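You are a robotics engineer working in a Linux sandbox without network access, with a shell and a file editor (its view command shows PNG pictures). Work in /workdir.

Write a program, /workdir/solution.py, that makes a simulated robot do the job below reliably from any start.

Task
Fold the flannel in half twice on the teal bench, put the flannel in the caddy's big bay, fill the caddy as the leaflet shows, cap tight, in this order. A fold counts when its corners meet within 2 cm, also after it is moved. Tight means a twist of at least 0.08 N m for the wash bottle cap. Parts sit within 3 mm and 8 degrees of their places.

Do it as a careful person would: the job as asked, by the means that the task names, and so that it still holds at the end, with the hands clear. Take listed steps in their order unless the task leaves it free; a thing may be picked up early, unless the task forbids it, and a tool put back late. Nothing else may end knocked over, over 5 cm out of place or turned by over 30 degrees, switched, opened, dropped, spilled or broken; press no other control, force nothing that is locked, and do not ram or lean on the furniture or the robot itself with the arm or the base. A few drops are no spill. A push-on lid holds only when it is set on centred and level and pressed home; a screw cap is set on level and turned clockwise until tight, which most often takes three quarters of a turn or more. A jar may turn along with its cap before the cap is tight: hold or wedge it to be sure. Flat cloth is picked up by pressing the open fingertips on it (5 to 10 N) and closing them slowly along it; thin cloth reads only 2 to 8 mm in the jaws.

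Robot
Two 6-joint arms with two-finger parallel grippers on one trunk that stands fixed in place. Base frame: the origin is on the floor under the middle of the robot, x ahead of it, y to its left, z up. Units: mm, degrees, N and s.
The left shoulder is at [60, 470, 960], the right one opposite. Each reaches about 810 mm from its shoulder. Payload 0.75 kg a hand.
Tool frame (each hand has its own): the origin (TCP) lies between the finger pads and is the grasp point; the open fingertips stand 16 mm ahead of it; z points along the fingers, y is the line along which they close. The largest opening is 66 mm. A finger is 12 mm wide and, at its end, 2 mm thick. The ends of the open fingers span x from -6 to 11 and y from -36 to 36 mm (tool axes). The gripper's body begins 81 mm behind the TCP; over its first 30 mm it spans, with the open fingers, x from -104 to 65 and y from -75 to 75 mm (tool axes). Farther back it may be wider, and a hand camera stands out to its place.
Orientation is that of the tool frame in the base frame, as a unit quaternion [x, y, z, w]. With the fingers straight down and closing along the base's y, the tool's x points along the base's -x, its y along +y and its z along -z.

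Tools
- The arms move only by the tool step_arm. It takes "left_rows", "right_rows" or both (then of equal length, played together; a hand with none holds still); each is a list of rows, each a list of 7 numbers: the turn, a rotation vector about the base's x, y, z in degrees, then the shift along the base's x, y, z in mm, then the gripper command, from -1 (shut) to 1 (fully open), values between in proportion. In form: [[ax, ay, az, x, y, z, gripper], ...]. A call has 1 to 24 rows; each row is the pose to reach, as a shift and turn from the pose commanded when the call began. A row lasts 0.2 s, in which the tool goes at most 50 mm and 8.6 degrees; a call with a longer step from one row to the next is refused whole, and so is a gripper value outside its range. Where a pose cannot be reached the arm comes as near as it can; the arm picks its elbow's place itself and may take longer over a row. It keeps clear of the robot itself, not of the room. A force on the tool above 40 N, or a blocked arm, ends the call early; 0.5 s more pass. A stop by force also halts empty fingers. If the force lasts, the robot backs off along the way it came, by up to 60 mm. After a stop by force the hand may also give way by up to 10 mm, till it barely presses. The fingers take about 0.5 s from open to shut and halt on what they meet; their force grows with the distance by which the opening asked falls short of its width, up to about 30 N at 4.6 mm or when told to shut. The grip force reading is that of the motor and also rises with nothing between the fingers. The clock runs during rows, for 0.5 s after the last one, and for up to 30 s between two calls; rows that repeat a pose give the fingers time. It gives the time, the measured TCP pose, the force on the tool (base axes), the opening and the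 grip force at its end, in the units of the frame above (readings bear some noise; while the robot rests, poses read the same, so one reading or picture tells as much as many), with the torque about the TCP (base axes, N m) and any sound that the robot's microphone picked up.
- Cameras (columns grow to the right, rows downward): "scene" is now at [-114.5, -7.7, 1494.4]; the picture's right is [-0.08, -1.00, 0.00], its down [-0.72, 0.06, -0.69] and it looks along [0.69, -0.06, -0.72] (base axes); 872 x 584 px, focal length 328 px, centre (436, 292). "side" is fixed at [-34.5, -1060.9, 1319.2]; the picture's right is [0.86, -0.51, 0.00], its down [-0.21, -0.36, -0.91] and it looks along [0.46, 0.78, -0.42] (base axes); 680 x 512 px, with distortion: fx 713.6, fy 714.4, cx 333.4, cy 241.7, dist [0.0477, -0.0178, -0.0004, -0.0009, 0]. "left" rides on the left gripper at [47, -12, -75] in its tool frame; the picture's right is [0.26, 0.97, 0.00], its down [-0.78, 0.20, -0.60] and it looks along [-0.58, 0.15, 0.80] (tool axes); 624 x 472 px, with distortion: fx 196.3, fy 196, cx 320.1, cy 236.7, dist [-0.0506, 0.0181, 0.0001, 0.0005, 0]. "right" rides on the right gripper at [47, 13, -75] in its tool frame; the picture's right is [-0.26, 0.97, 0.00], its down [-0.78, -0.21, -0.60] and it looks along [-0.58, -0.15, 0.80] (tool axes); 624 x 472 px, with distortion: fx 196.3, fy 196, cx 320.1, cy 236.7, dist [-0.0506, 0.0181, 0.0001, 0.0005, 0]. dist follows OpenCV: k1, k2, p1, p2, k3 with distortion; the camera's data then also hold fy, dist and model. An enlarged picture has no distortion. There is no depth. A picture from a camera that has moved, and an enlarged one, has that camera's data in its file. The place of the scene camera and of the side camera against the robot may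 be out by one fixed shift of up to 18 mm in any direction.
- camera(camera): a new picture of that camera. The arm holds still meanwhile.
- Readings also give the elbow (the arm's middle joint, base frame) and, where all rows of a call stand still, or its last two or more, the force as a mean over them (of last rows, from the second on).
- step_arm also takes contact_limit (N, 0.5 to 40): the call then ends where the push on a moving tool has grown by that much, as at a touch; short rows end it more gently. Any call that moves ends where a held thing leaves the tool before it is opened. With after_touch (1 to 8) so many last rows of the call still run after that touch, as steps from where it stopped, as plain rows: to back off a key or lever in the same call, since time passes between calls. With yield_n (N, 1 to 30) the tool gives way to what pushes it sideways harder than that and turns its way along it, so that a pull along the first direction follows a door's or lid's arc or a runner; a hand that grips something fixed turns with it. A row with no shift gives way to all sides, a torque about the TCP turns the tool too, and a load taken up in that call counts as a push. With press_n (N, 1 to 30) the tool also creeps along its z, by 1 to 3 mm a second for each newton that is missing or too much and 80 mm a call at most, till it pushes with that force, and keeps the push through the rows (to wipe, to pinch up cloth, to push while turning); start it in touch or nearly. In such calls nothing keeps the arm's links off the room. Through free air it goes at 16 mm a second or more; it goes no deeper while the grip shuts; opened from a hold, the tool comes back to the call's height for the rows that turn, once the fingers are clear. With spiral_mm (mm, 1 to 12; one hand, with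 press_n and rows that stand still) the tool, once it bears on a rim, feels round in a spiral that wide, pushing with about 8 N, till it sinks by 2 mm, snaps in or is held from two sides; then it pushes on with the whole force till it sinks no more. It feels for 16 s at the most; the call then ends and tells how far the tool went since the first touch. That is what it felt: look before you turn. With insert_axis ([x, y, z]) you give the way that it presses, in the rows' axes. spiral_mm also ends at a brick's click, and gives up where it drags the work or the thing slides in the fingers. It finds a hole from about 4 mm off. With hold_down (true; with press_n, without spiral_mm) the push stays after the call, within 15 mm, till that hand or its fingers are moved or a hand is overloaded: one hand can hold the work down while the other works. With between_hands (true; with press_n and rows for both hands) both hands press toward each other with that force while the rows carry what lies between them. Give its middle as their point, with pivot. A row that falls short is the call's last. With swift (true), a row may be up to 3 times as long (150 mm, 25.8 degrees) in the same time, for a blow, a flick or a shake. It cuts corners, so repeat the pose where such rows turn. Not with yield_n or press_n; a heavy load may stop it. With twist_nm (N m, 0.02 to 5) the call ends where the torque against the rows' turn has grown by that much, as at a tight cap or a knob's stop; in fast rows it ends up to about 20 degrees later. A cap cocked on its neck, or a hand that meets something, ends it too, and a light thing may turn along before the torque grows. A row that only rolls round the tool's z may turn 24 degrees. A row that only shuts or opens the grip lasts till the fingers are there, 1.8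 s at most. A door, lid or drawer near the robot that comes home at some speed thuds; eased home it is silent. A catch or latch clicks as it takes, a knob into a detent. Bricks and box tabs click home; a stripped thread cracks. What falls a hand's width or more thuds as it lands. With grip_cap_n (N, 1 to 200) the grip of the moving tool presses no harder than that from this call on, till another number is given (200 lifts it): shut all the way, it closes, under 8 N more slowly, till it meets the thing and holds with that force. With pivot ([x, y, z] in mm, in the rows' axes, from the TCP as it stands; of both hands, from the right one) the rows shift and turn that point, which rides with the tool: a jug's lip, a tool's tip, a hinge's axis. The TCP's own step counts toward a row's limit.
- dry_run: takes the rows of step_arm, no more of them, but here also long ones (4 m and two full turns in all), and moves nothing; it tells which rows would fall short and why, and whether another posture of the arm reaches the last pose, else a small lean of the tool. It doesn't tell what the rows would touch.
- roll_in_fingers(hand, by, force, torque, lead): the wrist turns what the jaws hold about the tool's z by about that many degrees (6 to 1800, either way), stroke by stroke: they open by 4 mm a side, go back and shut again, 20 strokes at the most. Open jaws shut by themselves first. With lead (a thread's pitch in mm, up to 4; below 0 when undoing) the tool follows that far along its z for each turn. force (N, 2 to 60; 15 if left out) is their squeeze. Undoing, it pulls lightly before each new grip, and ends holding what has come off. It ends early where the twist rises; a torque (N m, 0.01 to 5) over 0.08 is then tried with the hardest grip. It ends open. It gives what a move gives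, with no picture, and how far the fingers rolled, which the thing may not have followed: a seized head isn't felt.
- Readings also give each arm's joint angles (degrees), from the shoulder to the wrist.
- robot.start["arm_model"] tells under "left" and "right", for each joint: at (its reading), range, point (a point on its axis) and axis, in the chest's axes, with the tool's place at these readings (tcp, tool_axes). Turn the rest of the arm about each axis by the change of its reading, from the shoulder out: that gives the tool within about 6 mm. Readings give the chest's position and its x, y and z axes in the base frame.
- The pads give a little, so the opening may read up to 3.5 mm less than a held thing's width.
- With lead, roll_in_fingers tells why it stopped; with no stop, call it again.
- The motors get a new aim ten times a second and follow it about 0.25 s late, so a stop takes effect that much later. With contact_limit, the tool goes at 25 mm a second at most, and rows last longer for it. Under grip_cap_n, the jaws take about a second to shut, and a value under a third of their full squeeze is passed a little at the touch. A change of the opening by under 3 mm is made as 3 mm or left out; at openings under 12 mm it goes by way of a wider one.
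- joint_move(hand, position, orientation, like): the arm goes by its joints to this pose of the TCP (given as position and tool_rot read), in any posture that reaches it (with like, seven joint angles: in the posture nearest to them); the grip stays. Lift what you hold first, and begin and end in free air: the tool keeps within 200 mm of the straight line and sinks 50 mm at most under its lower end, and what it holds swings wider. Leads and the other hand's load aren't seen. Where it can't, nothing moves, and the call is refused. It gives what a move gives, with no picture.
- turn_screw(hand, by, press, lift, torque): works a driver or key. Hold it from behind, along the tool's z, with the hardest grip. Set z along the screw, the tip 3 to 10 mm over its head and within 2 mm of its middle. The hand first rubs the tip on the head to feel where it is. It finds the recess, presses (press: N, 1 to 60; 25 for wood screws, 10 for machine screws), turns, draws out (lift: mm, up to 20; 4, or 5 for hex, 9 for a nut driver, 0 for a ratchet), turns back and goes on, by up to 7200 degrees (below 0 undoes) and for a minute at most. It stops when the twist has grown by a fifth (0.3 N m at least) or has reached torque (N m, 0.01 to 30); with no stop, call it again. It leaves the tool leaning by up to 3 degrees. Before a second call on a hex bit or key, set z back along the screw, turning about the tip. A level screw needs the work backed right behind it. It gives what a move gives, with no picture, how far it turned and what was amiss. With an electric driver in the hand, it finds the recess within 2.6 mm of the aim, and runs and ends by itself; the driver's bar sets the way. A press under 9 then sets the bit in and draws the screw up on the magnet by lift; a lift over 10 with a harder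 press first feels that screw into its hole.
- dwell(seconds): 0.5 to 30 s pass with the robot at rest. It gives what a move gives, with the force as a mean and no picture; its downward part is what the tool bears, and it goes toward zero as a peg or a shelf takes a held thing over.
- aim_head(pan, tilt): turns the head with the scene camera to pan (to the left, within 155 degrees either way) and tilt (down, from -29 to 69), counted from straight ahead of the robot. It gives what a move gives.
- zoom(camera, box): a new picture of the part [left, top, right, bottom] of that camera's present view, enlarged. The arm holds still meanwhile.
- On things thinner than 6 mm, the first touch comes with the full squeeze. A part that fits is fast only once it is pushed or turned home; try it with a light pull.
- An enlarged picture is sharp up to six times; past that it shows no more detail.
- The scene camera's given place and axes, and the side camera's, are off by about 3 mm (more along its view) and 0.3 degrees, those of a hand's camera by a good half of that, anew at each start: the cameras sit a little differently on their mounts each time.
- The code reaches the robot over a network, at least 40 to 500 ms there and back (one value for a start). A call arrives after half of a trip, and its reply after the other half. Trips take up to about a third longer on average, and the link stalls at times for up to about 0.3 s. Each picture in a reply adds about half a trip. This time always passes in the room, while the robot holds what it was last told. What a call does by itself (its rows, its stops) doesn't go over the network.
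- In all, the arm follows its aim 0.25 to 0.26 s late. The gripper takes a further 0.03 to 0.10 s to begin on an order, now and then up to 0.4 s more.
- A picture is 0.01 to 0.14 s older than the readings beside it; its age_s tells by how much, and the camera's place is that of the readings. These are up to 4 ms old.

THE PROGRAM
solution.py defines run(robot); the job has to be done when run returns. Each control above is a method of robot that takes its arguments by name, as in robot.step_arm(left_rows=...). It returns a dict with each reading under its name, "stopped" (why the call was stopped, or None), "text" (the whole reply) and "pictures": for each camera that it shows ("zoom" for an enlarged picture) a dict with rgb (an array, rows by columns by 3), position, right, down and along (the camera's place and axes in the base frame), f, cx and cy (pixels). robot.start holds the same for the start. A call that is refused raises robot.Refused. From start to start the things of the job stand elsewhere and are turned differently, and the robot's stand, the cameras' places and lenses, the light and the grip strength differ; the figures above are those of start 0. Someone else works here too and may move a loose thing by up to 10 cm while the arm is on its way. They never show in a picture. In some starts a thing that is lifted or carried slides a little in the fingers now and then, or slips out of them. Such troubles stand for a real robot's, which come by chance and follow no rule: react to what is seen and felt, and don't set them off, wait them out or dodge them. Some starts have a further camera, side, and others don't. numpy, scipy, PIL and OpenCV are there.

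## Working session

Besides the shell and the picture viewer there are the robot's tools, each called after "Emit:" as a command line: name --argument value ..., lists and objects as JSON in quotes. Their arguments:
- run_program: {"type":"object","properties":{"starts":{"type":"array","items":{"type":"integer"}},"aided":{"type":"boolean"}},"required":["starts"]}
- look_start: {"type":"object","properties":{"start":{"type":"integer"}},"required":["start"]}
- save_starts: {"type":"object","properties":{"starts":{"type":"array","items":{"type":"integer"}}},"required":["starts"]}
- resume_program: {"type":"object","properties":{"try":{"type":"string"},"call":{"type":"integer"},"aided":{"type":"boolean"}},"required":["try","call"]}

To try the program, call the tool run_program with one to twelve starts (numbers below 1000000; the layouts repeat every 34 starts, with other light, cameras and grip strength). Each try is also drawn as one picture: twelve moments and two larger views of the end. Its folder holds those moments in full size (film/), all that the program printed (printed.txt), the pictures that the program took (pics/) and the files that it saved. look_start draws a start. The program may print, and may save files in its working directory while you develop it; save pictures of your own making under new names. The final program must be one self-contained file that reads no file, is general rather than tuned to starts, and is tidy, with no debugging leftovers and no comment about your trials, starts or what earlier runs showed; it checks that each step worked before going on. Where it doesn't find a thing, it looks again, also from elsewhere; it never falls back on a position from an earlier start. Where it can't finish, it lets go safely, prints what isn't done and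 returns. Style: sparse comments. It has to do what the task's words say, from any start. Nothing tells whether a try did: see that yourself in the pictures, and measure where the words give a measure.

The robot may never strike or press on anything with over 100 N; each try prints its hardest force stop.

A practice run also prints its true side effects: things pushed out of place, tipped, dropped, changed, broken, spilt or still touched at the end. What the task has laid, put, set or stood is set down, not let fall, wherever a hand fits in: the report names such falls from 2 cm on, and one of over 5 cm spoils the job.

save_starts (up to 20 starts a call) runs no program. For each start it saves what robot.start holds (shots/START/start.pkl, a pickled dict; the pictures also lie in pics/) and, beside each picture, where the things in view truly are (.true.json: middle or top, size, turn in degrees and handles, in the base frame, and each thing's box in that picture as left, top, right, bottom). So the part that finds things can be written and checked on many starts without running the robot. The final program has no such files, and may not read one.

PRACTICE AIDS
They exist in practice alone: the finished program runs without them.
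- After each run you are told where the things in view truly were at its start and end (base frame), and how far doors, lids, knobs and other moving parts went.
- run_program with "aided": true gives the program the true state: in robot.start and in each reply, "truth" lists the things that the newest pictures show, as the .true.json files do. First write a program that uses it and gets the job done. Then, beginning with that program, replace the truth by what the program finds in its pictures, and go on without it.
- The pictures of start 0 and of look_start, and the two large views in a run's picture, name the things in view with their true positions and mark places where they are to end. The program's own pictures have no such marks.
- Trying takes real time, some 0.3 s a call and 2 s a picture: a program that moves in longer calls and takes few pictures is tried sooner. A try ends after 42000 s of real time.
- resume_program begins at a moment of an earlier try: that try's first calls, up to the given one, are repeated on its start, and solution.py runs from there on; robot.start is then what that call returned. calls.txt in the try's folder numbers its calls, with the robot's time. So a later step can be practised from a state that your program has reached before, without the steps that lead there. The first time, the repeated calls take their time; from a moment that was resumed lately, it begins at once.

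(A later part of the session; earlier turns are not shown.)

View /workdir/tmp/a.png

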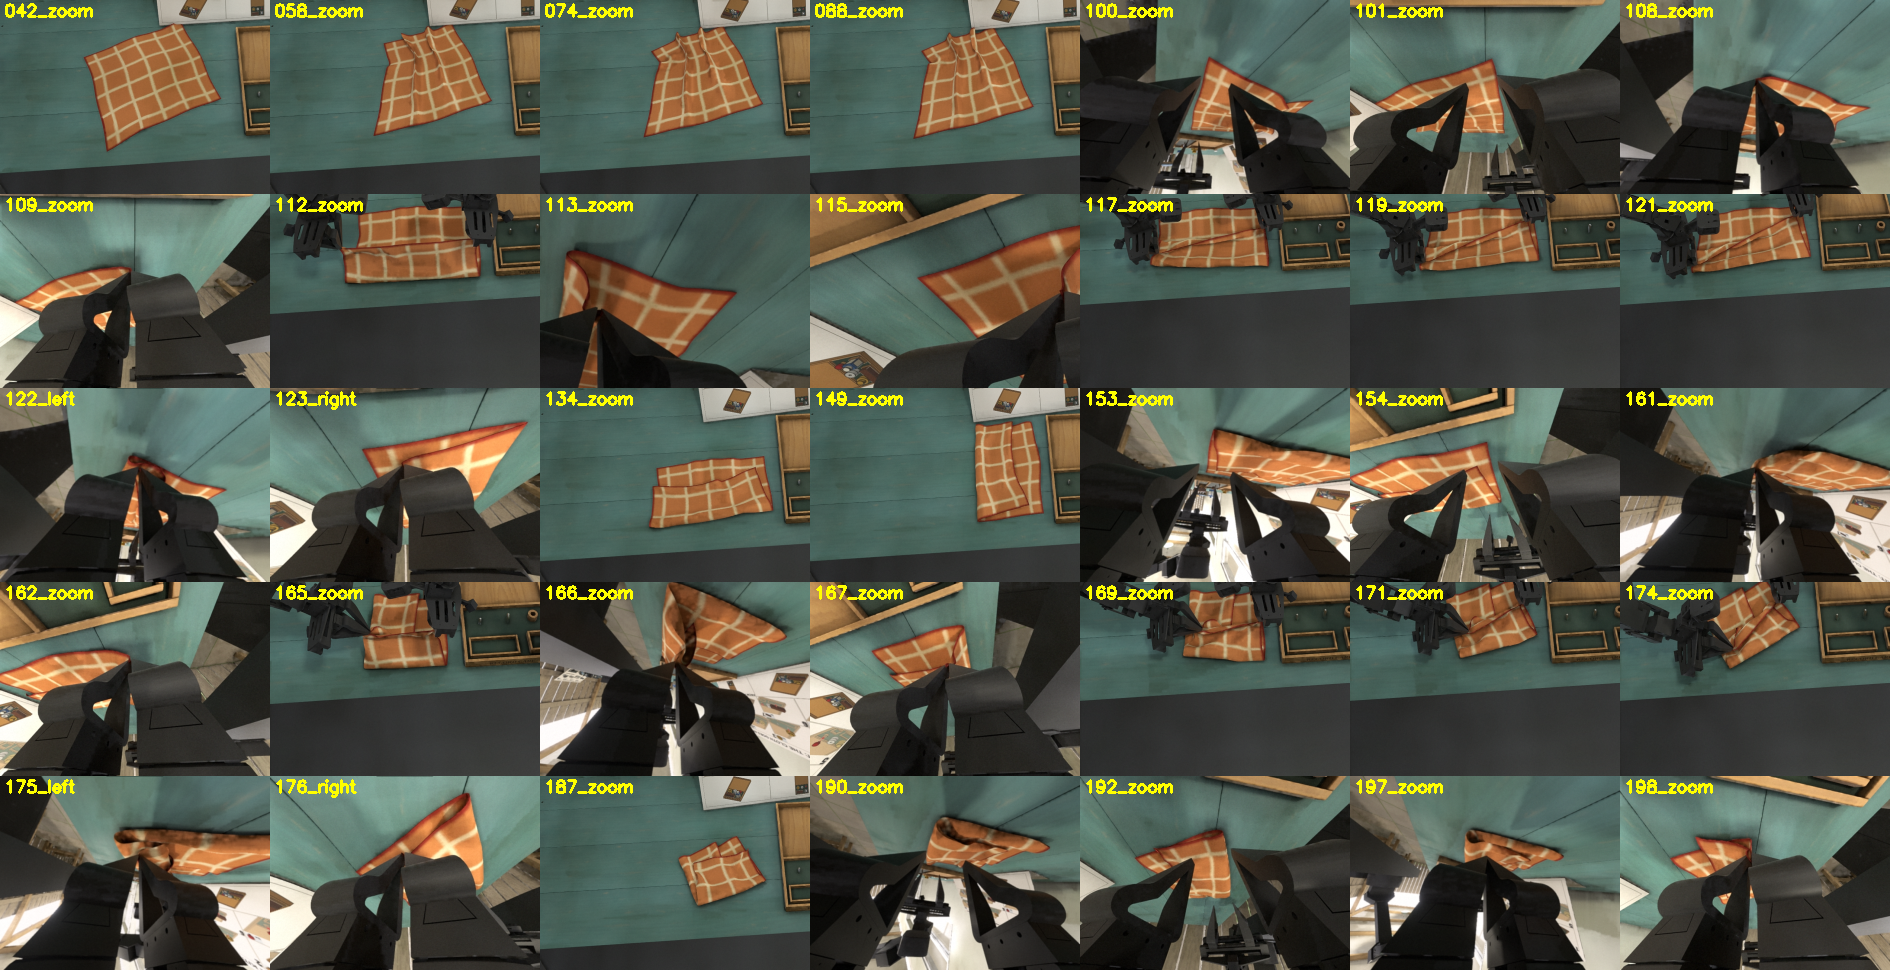

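```bash
cd /workdir; ls; wc -l src/*.py dev/*.py
```

```text
build.py
dev
exp
mont.py
pics
runs
shots
show.py
solution.py
src
start0
tmp
tools_m.py
   239 src/a_geom.py
   310 src/b_arm.py
   223 src/c_fit.py
   181 src/d_shapes.py
    76 src/e_room.py
    91 src/f_flannel.py
    86 src/m_bench.py
   400 src/p_parts.py
   235 src/q_fold.py
     2 src/y_job.py
    45 dev/ba.py
    12 dev/calls.py
    16 dev/em.py
    34 dev/em2.py
    13 dev/fits.py
    19 dev/fl0.py
   129 dev/geo0.py
    88 dev/harness.py
    17 dev/kin0.py
    12 dev/lay.py
    13 dev/leaf.py
    48 dev/lib.py
    14 dev/ov.py
     9 dev/p0.py
    57 dev/p1.py
     9 dev/p2.py
    45 dev/p3.py
    13 dev/p4.py
    27 dev/p5.py
    21 dev/p6.py
    13 dev/p7.py
    12 dev/p8.py
    18 dev/p9.py
    11 dev/q2.py
    14 dev/q3.py
    33 dev/q4.py
    12 dev/q5.py
    27 dev/sum.py
    23 dev/t1.py
    13 dev/t2.py
     8 dev/t3.py
    12 dev/t4.py
    13 dev/t5.py
    35 dev/t6.py
  2728 total
```

```bash
cd /workdir; cat src/a_geom.py src/b_arm.py
```

```text
import copy

import cv2
import numpy as np
from scipy import ndimage

BENCH = 740.0
UP = np.array([0.0, 0.0, 1.0])
DEG = np.pi / 180


class Trouble(Exception):
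    """A step did not work out."""


class Stopped(Trouble):
    """A move ended early: the hand met something or lost what it held."""


# ---------------------------------------------------------------- geometry

def vec(*values):
    return np.array(values, float)


def norm(v):
    return float(np.linalg.norm(v))


def unit(v):
    v = np.asarray(v, float)
    return v / (np.linalg.norm(v, axis=-1, keepdims=True) + 1e-12)


def wrap(angle, period=360.0):
    return (angle + period / 2) % period - period / 2


def heading(v):
    return float(np.degrees(np.arctan2(v[1], v[0])))


def toward(degrees):
    return vec(np.cos(degrees * DEG), np.sin(degrees * DEG), 0)


def rot(rotvec):
    return cv2.Rodrigues(np.asarray(rotvec, float).reshape(3, 1))[0]


def rotvec_of(R):
    v = vec(R[2, 1] - R[1, 2], R[0, 2] - R[2, 0], R[1, 0] - R[0, 1]) / 2
    cos = (np.trace(R) - 1) / 2
    if cos < -0.99:
        return cv2.Rodrigues(np.ascontiguousarray(R))[0].ravel()
    return unit(v) * np.arctan2(norm(v), cos)


def square_up(R):
    u, _, vt = np.linalg.svd(np.asarray(R, float))
    return u @ vt


def pose(p=(0, 0, 0), R=None):
    T = np.eye(4)
    T[:3, 3] = p
    if R is not None:
        T[:3, :3] = R
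    return T


def flat_pose(x, y, yaw=0.0, z=BENCH):
    return pose((x, y, z), rot(UP * yaw * DEG))


def inv(T):
    return pose(-T[:3, :3].T @ T[:3, 3], T[:3, :3].T)


def apply(T, points):
    return np.asarray(points, float) @ T[:3, :3].T + T[:3, 3]


def nudged(T, d):
    """T shifted by d[:3] and turned about its own origin by d[3:], both in the outer axes."""
    return pose(T[:3, 3] + d[:3], rot(d[3:]) @ T[:3, :3])


def shifted(T, d):
    return pose(T[:3, 3] + d, T[:3, :3])


def gap(A, B):
    """The nudge that takes B to A."""
    return np.r_[A[:3, 3] - B[:3, 3], rotvec_of(A[:3, :3] @ B[:3, :3].T)]


def mean_pose(poses):
    mean = np.mean(poses, 0)
    return pose(mean[:3, 3], square_up(mean[:3, :3]))


def lever(arm):
    """Carries a nudge about one point over to a point that lies at arm from it."""
    M = np.eye(6)
    M[:3, 3:] = [[0, arm[2], -arm[1]], [-arm[2], 0, arm[0]], [arm[1], -arm[0], 0]]
    return M


def spread(shift, turn):
    return np.diag(np.r_[np.ones(3) * shift, np.ones(3) * turn * DEG] ** 2)


def tilt_of(T):
    return float(np.degrees(np.arccos(np.clip(T[2, 2], -1, 1))))


def hand_pose(p, facing, lean=0.0, lean_to=None):
    """Fingers down with the camera looking toward facing; the tips lean out toward lean_to."""
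    R = rot(UP * facing * DEG) @ np.diag([-1.0, 1.0, -1.0])
    way = toward(facing if lean_to is None else lean_to)
    return pose(p, rot(np.cross(way, UP) * lean * DEG) @ R)


def facing_of(T):
    return heading(np.cross(T[:3, 1], UP))


class View:
    """A picture with its camera."""

    def __init__(self, picture):
        self.rgb = np.asarray(picture["rgb"])
        axes = np.column_stack([picture["right"], picture["down"], picture["along"]])
        self.T = self.told = pose(picture["position"], square_up(axes))
        self.f = vec(picture["f"], picture.get("fy", picture["f"]))
        self.c = vec(picture["cx"], picture["cy"]) - 0.5
        self.dist = np.array(picture.get("dist", [0.0] * 5), float)
        self.size = vec(self.rgb.shape[1], self.rgb.shape[0])
        self.hidden = np.zeros(self.rgb.shape[:2], bool)

    @property
    def eye(self):
        return self.T[:3, 3]

    def _bend(self, x, y):
        k1, k2, p1, p2, k3 = self.dist
        r2 = np.minimum(x * x + y * y, 6.0)
        return (1 + r2 * (k1 + r2 * (k2 + r2 * k3)),
                2 * p1 * x * y + p2 * (r2 + 2 * x * x), p1 * (r2 + 2 * y * y) + 2 * p2 * x * y)

    def project(self, points):
        X = (np.asarray(points, float) - self.eye) @ self.T[:3, :3]
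        z = np.maximum(X[..., 2], 0.02 * np.linalg.norm(X, axis=-1) + 1e-6)
        x, y = X[..., 0] / z, X[..., 1] / z
        g, dx, dy = self._bend(x, y)
        return np.stack([x * g + dx, y * g + dy], -1) * self.f + self.c

    def rays(self, pixels):
        d = (np.asarray(pixels, float) - self.c) / self.f
        x, y = d[..., 0], d[..., 1]
        for _ in range(8 if self.dist.any() else 0):
            g, dx, dy = self._bend(x, y)
            x, y = (d[..., 0] - dx) / g, (d[..., 1] - dy) / g
        return unit(np.stack([x, y, np.ones_like(x)], -1) @ self.T[:3, :3].T)

    def on_plane(self, pixels, z):
        D = self.rays(pixels)
        return self.eye + D * ((z - self.eye[2]) / np.minimum(D[..., 2], -1e-3))[..., None]

    def sees(self, pixels, margin=5):
        inside = ((pixels >= margin) & (pixels <= self.size - 1 - margin)).all(-1)
        return inside & ~self.pick(self.hidden, pixels)

    def scale(self, point):
        """Pixels to a millimetre at this point."""
        return self.f[0] / max((np.asarray(point) - self.eye) @ self.T[:3, 2], 20.0)

    def pick(self, image, pixels):
        at = np.clip(pixels, 0, self.size - 1).round().astype(int)
        return image[at[..., 1], at[..., 0]]

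    def box_about(self, points, margin=3):
        """The part of the picture to enlarge so that it shows these points."""
        pixels = self.project(points)
        half = np.clip(max((np.ptp(pixels, axis=0) / 2 + margin) / self.size), 1 / 12, 0.5) * self.size
        middle = np.clip((pixels.min(0) + pixels.max(0)) / 2, half, self.size - half)
        return [int(v) for v in np.clip(np.r_[middle - half, middle + half].round(), 0, np.r_[self.size, self.size])]

    def hide(self, points, grow=3):
        """Marks what lies behind the convex hull of these points as not to be used."""
        hull = cv2.convexHull(np.clip(self.project(points), -3000, 3000).round().astype(np.int32))
        mask = np.zeros(self.hidden.shape, np.uint8)
        cv2.fillConvexPoly(mask, hull, 1)
        if grow:
            cv2.polylines(mask, [hull], True, 1, 2 * grow)
        self.hidden = self.hidden | (mask > 0)


class Plan:
    """A level grid over the bench: rows run along x, columns along y."""

    def __init__(self, low, high, step):
        self.low, self.step = np.asarray(low, float)[:2], step
        self.shape = tuple(np.ceil((np.asarray(high)[:2] - self.low) / step).astype(int) + 1)
        self.xy = self.world(np.stack(np.indices(self.shape), -1))

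    def world(self, cells):
        return self.low + np.asarray(cells, float) * self.step

    def cells(self, points):
        return (np.asarray(points, float)[..., :2] - self.low) / self.step

    def warp(self, view, z, image=None):
        """The picture laid out on the plane at height z, and where it is valid."""
        pixels = view.project(np.dstack([self.xy, np.full(self.shape, float(z))]))
        image = view.rgb if image is None else image
        flat = cv2.remap(image, pixels.astype(np.float32), None, cv2.INTER_LINEAR,
                         borderMode=cv2.BORDER_REPLICATE)
        return flat.astype(np.float32), view.sees(pixels, 1)

    def fill(self, polygon):
        mask = np.zeros(self.shape, np.uint8)
        cv2.fillPoly(mask, [(self.cells(polygon)[:, ::-1] * 16).round().astype(np.int32)], 1, shift=4)
        return mask > 0


def widened(points, margin):
    return box_corners(points.min(0) - margin, points.max(0) + margin)


def box_corners(low, high):
    return np.array([[x, y, z] for x in (low[0], high[0]) for y in (low[1], high[1])
                     for z in (low[2], high[2])], float)


def ring(radius, z, count=24):
    a = np.arange(count) * 2 * np.pi / count
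    return np.stack([radius * np.cos(a), radius * np.sin(a), np.full(count, float(z))], 1)
# ---------------------------------------------------------------- arms

JOINTS = [0, 1, 3, 4, 5, 6]
REACH = 597.0
WRIST = 200.0
TIP = 16.0
OPEN = 66.0
# Unknowns of an arm: joint zeros, foot shift and turn, camera mount shift and turn, sag.
DOUBT = np.r_[[2 * DEG] * 6, 11, 11, 5, [0.35 * DEG] * 3, [0.5] * 3, [0.25 * DEG] * 3, [0.3 * DEG] * 2]


class Arm:
    """One arm, moved in the bench's frame. It learns how its readings differ from where it truly is."""

    def __init__(self, robot, side):
        self.robot, self.side, self.reply = robot, side, robot.start
        model = robot.start["arm_model"][side]
        chest = np.array(robot.start["chest position"], float)
        self.home = np.radians(model["at"])[JOINTS]
        self.limits = np.radians(model["range"])[JOINTS]
        self.points = np.array(model["point"], float)[JOINTS] + chest
        self.axes = unit(np.array(model["axis"], float)[JOINTS])
        self.tool = pose(np.array(model["tcp"]) + chest, square_up(np.array(model["tool_axes"]).T))
        self.shoulder = self.points[1]
        self.error = np.zeros(len(DOUBT))
        self.error_cov = np.diag(DOUBT ** 2)
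        self.sightings = []
        self.grip = 1.0
        self.take(robot.start)
        self.wide = View(robot.start["pictures"][side])
        self.mounts, self.lenses = [inv(self.read) @ self.wide.told], []
        self.lens = self.mounts[0]
        self.find_fingers(self.wide)
        self.command, self.aim, self.goal = None, self.T, self.q
        self.trend, self.bias, self.adrift = np.zeros(6), np.zeros(6), True

    def _chain(self, q):
        R, t = np.eye(3), np.zeros(3)
        points, axes = np.zeros((6, 3)), np.zeros((6, 3))
        for j in range(6):
            points[j], axes[j] = R @ self.points[j] + t, R @ self.axes[j]
            turn = rot(axes[j] * (q[j] - self.home[j]))
            R, t = turn @ R, turn @ (t - points[j]) + points[j]
        T = pose(t, R) @ self.tool
        return T, np.r_[np.cross(axes, T[:3, 3] - points).T, axes.T], points

    def _true(self, q, error=None):
        e = self.error if error is None else error
        T, J, points = self._chain(q)
        out = [norm((points[4] - points[j])[:2]) / 500 for j in (1, 2)]
        T, J, _ = self._chain(q + e[:6] + np.r_[0, e[18:20] * out, 0, 0, 0])
        foot = pose(self.shoulder + e[6:9], rot(e[9:12])) @ pose(-self.shoulder)
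        return foot @ T, J

    def _solve(self, T, q, forward):
        for _ in range(30):
            now, J = forward(q)[:2]
            miss = gap(T, now) * vec(1, 1, 1, 200, 200, 200)
            if norm(miss) < 0.01:
                break
            J = J * vec(1, 1, 1, 200, 200, 200)[:, None]
            step = np.linalg.solve(J.T @ J + 4 * np.eye(6), J.T @ miss)
            q = q + step * min(1, 0.4 / np.abs(step).max())
            q[2] = max(q[2], 19 * DEG)
        return q

    def take(self, reply):
        self.reply = reply
        x, y, z, w = unit(self.value("tool_rot"))
        R = rot(unit(vec(x, y, z)) * 2 * np.arctan2(norm(vec(x, y, z)), w))
        self.read = pose(self.value("position"), R)
        self.q = self._solve(self.read, np.radians(self.value("joint angles"))[JOINTS], self._chain)

    def value(self, name):
        return np.array(self.reply[f"{self.side}_{name}"], float)

    @property
    def T(self):
        return self._true(self.q)[0] @ inv(self._chain(self.q)[0]) @ self.read

    @property
    def facing(self):
        return facing_of(self.aim)

    @property
    def roll(self):
        return wrap(self.facing - self.bearing(self.aim[:3, 3]))

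    @property
    def width(self):
        return float(self.value("width"))

    def stretch(self, T):
        """How far beyond comfortable reach this tool pose lies (negative: within)."""
        return norm(apply(T, (0, 0, -WRIST)) - self.shoulder - self.error[6:9]) - REACH

    def bend(self, T):
        """By how many degrees the wrist is bent in this tool pose."""
        to = apply(T, (0, 0, -WRIST)) - self.shoulder
        rise = np.arcsin(to[2] / norm(to)) - np.arccos(min(norm(to) / 606, 1))
        return np.degrees(np.arccos(T[:3, 2] @ (toward(heading(to)) * np.cos(rise) + UP * np.sin(rise))))

    def bearing(self, p):
        return heading(np.asarray(p)[:2] - self.shoulder[:2])

    # Seeing

    def _camera(self, q, error):
        return self._true(q, error)[0] @ self.lens @ pose(error[12:15], rot(error[15:18]))

    def _camera_slopes(self, q):
        T = self._camera(q, self.error)
        return T, np.stack([gap(self._camera(q, self.error + d), T) / d.sum()
                            for d in np.diag(DOUBT * 0.01)], 1)

    def camera_cov(self):
        H = self._camera_slopes(self.q)[1]
        return H @ self.error_cov @ H.T + spread(0.5, 0.15)

    def placed(self, view):
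        view.tool = self.T
        view.T = view.tool @ self.lens @ pose(self.error[12:15], rot(self.error[15:18]))
        return view

    def look(self, around=None):
        """A picture from the hand, enlarged about these points if any are given."""
        if around is None:
            picture = self.robot.camera(camera=self.side)["pictures"][self.side]
        else:
            box = self.placed(copy.copy(self.wide)).box_about(around)
            picture = self.robot.zoom(camera=self.side, box=box)["pictures"]["zoom"]
        view = View(picture)
        self.mounts = self.mounts[-30:] + [inv(self.read) @ view.told]
        self.read = view.told @ inv(mean_pose(self.mounts))
        self.q = self._solve(self.read, self.q, self._chain)
        self.placed(view)
        for side in (-1, 1):
            for part in FINGER:
                view.hide(apply(view.tool, (part + vec(0, self.width / 2, 0)) * vec(1, side, 1)))
        return view

    def find_fingers(self, view):
        lens = fit_fingers(view, mean_pose(self.mounts), self.width)
        if lens is not None:
            self.lenses.append(lens)
            self.lens = mean_pose(self.lenses)

    def learn(self, camera, cov):
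        """Takes in that the camera, at the present joint readings, truly stands at this pose."""
        self.sightings.append((self.q.copy(), camera, np.linalg.inv(cov + spread(0.3, 0.08))))
        for _ in range(3):
            A, b = np.diag(DOUBT ** -2), -self.error / DOUBT ** 2
            for q, seen, weight in self.sightings:
                T, H = self._camera_slopes(q)
                miss = gap(seen, T)
                weight = weight / (1 + (miss @ weight @ miss / 60 if _ else 0))
                A, b = A + H.T @ weight @ H, b + H.T @ weight @ miss
            self.error_cov = np.linalg.inv(A)
            self.error = self.error + self.error_cov @ b
        self.aim = self._true(self.goal)[0]

    # Moving

    def _lead(self, q):
        """How far each joint's command has to lead it: by its sag, and by its friction on the side it moves to."""
        T, _, points = self._chain(q)
        out = norm(((T[:3, 3] + points[4]) / 2 - self.shoulder)[:2])
        low = vec(-0.32, 0.1 - 0.0042 * out, -0.92, -0.04, -0.17, -0.2)
        high = vec(0.3, 0.28 - 0.0014 * out, -0.14, 0.08, 0.12, 0.25)
        return ((high + low) + self.trend * (high - low)) / 2 * DEG + self.bias

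    def rest(self):
        """Takes the arm to be held just where it is, as it is after a stop."""
        self.trend, self.bias, self.adrift = np.zeros(6), np.zeros(6), True
        self.command, self.aim, self.goal = self._chain(self.q + self._lead(self.q))[0], self.T, self.q

    def sync(self):
        """In free air: sets the commanded pose outright, if a stop has left it unknown."""
        if not self.adrift:
            return
        self.rest()
        T = self.command
        half = rotvec_of(T[:3, :3]) / 2
        quaternion = np.r_[unit(half) * np.sin(norm(half)), np.cos(norm(half))]
        try:
            self.take(self.robot.joint_move(hand=self.side, position=T[:3, 3].tolist(), orientation=quaternion.tolist(),
                                             like=self.value("joint angles").tolist()))
        except self.robot.Refused:
            return
        self.aim, self.goal, self.adrift = self.T, self.q, False

    def commands(self, path, trim=False):
        """The commands that take the tool along these poses. With trim, the last move's miss is made up for."""
        q, commands = self.q, []
        for T in path:
            goal = self._solve(T, q, self._true)
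            trend = np.clip(self.trend + (goal - q) / (0.08 * DEG), -1, 1)
            if trim and not commands:
                gain = np.where(trend * self.trend > 0, 1.0, 0.55) * vec(0.7, 0.7, 0.65, 0.45, 0.45, 0.45)
                self.bias = np.clip(self.bias + gain * (self.goal - q), -1.5 * DEG, 1.5 * DEG)
            self.bias = self.bias * np.exp(-np.abs(goal - q).max() / (40 * DEG))
            q, self.trend = goal, trend
            aim = q + self._lead(q)
            aim[2] = max(aim[2], 15 * DEG)
            commands.append(self._chain(aim)[0])
        self.aim, self.goal = path[-1], q
        return commands

    def follow(self, path, width=None, trim=False, **options):
        """Plays tool poses, one a row."""
        play({self: (self.commands(path, trim), self.grip_for(width))}, **options)

    def grip_for(self, width):
        return self.grip if width is None else np.clip(np.asarray(width) / 33 - 1, -1, 1)

    def go(self, *stops, **options):
        go({self: stops}, **options)

    def raised(self, T, height):
        """T lifted to at least this height over the bench, and drawn in if it has to be."""
        T = shifted(T, UP * max(BENCH + height - T[2, 3], 0))
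        while self.stretch(T) > 0:
            T = shifted(T, -2 * toward(self.bearing(T[:3, 3])))
        return T

    def arc(self, start, end, step=130.0):
        """Poses from start to end on an arc about the shoulder, so as to stay within reach and not wind the wrist up."""
        def unswung(T):
            way = self.bearing(T[:3, 3])
            turn = rot(UP * -way * DEG)
            roll = wrap(facing_of(T) - way)
            return vec(way, roll), pose(turn @ (T[:3, 3] - self.shoulder), rot(UP * -roll * DEG) @ turn @ T[:3, :3])

        (a, A), (b, B) = unswung(start), unswung(end)
        count = int(max(norm(end[:3, 3] - start[:3, 3]), 3 * abs(b - a)[1], 200 * norm(gap(B, A)[3:])) / step) + 1
        poses = []
        for s in np.linspace(0, 1, count + 1):
            (way, roll), T = (a + (b - a) * s) * DEG, nudged(A, gap(B, A) * s)
            poses.append(self.raised(pose(self.shoulder + rot(UP * way) @ T[:3, 3], rot(UP * (way + roll)) @ T[:3, :3]), -99))
        return poses[:-1] + [end]

    def swing(self, T, speed=230.0, **options):
        self.go(*self.arc(self.aim, T)[1:], speed=speed, **options)

    def settle(self, T, point=(0, 0, 0), within=0.8, depth=1.2, turn=1.0, tries=6):
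        """Corrects the pose until this point of the tool lies so near to where T would have it."""
        for left in range(tries, -1, -1):
            now = self.T
            miss, twist = apply(T, point) - apply(now, point), gap(T, now)[3:]
            near = norm(miss[:2]) <= within and abs(miss[2]) <= depth and norm(twist) <= turn * DEG
            note('   settle', miss, twist / DEG)  #dev
            if near or not left:
                return near
            R = rot(twist * np.clip(2 * norm(twist) / (turn * DEG) - 1, 0, 1)) @ now[:3, :3]
            miss[2] *= np.clip(2 * abs(miss[2]) / depth - 1, 0, 1)
            goal = pose(apply(now, point) + miss - R @ np.asarray(point, float), R)
            self.follow([goal], trim=True)

    def set_width(self, width, rows=1, **options):
        set_widths([self], width, rows, **options)


def play(moves, **options):
    """Sends commanded poses and grips, the same number for each arm."""
    arms = list(moves)
    count = len(moves[arms[0]][0])
    rows = {arm: [] for arm in arms}
    last = {arm: arm.command for arm in arms}
    for k in range(count):
        steps = {arm: gap(moves[arm][0][k], last[arm]) for arm in arms}
        parts = int(max(max(norm(d[:3]) / 49, norm(d[3:]) / (8.4 * DEG)) for d in steps.values())) + 1
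        for arm in arms:
            grip = np.broadcast_to(moves[arm][1], count)[k]
            rows[arm] += [(nudged(last[arm], steps[arm] * (i + 1) / parts), grip) for i in range(parts)]
            last[arm] = moves[arm][0][k]
    for first in range(0, len(rows[arms[0]]), 24):
        call = {}
        for arm in arms:
            batch = [(gap(T, arm.command), grip) for T, grip in rows[arm][first:first + 24]]
            call[f"{arm.side}_rows"] = [[float(v) for v in (*np.degrees(d[3:]), *d[:3], grip)] for d, grip in batch]
        reply = arms[0].robot.step_arm(**call, **options)
        for arm in arms:
            arm.take(reply)
            arm.command, arm.grip = rows[arm][first:first + 24][-1]
            if reply["stopped"]:
                arm.rest()
        if reply["stopped"]:
            raise Stopped(reply["stopped"])


def go(stops, speed=200.0, width=None, trim=False, **options):
    """Moves each arm in straight lines through its tool poses, in step, easing out at the last."""
    paths = {arm: [arm.aim] for arm in stops}
    legs = list(zip(*stops.values()))
    for leg in legs:
        steps = {arm: gap(T, paths[arm][-1]) for arm, T in zip(stops, leg)}
        shift, turn = (max(norm(d[part]) for d in steps.values()) for part in (slice(3), slice(3, 6)))
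        count = int(max(shift / (0.2 * speed), turn / (min(7.5, speed / 15) * DEG))) + 1
        shares = np.arange(1, count + 1) / count
        if leg is legs[-1] and max(shift, 200 * turn) / count > 10:
            shares = np.r_[shares[:-1], 1 - 0.4 / count, 1 - 0.12 / count, 1 - 0.02 / count, 1]
        for arm, path in paths.items():
            path += [nudged(path[-1], steps[arm] * s) for s in shares]
    play({arm: (arm.commands(path[1:], trim), arm.grip_for(width)) for arm, path in paths.items()}, **options)


def set_widths(arms, width, rows=1, **options):
    """Moves the fingers, over so many rows, with the arms still."""
    play({arm: ([arm.command] * rows, np.linspace(arm.grip, arm.grip_for(width), rows + 1)[1:])
          for arm in arms}, **options)
```

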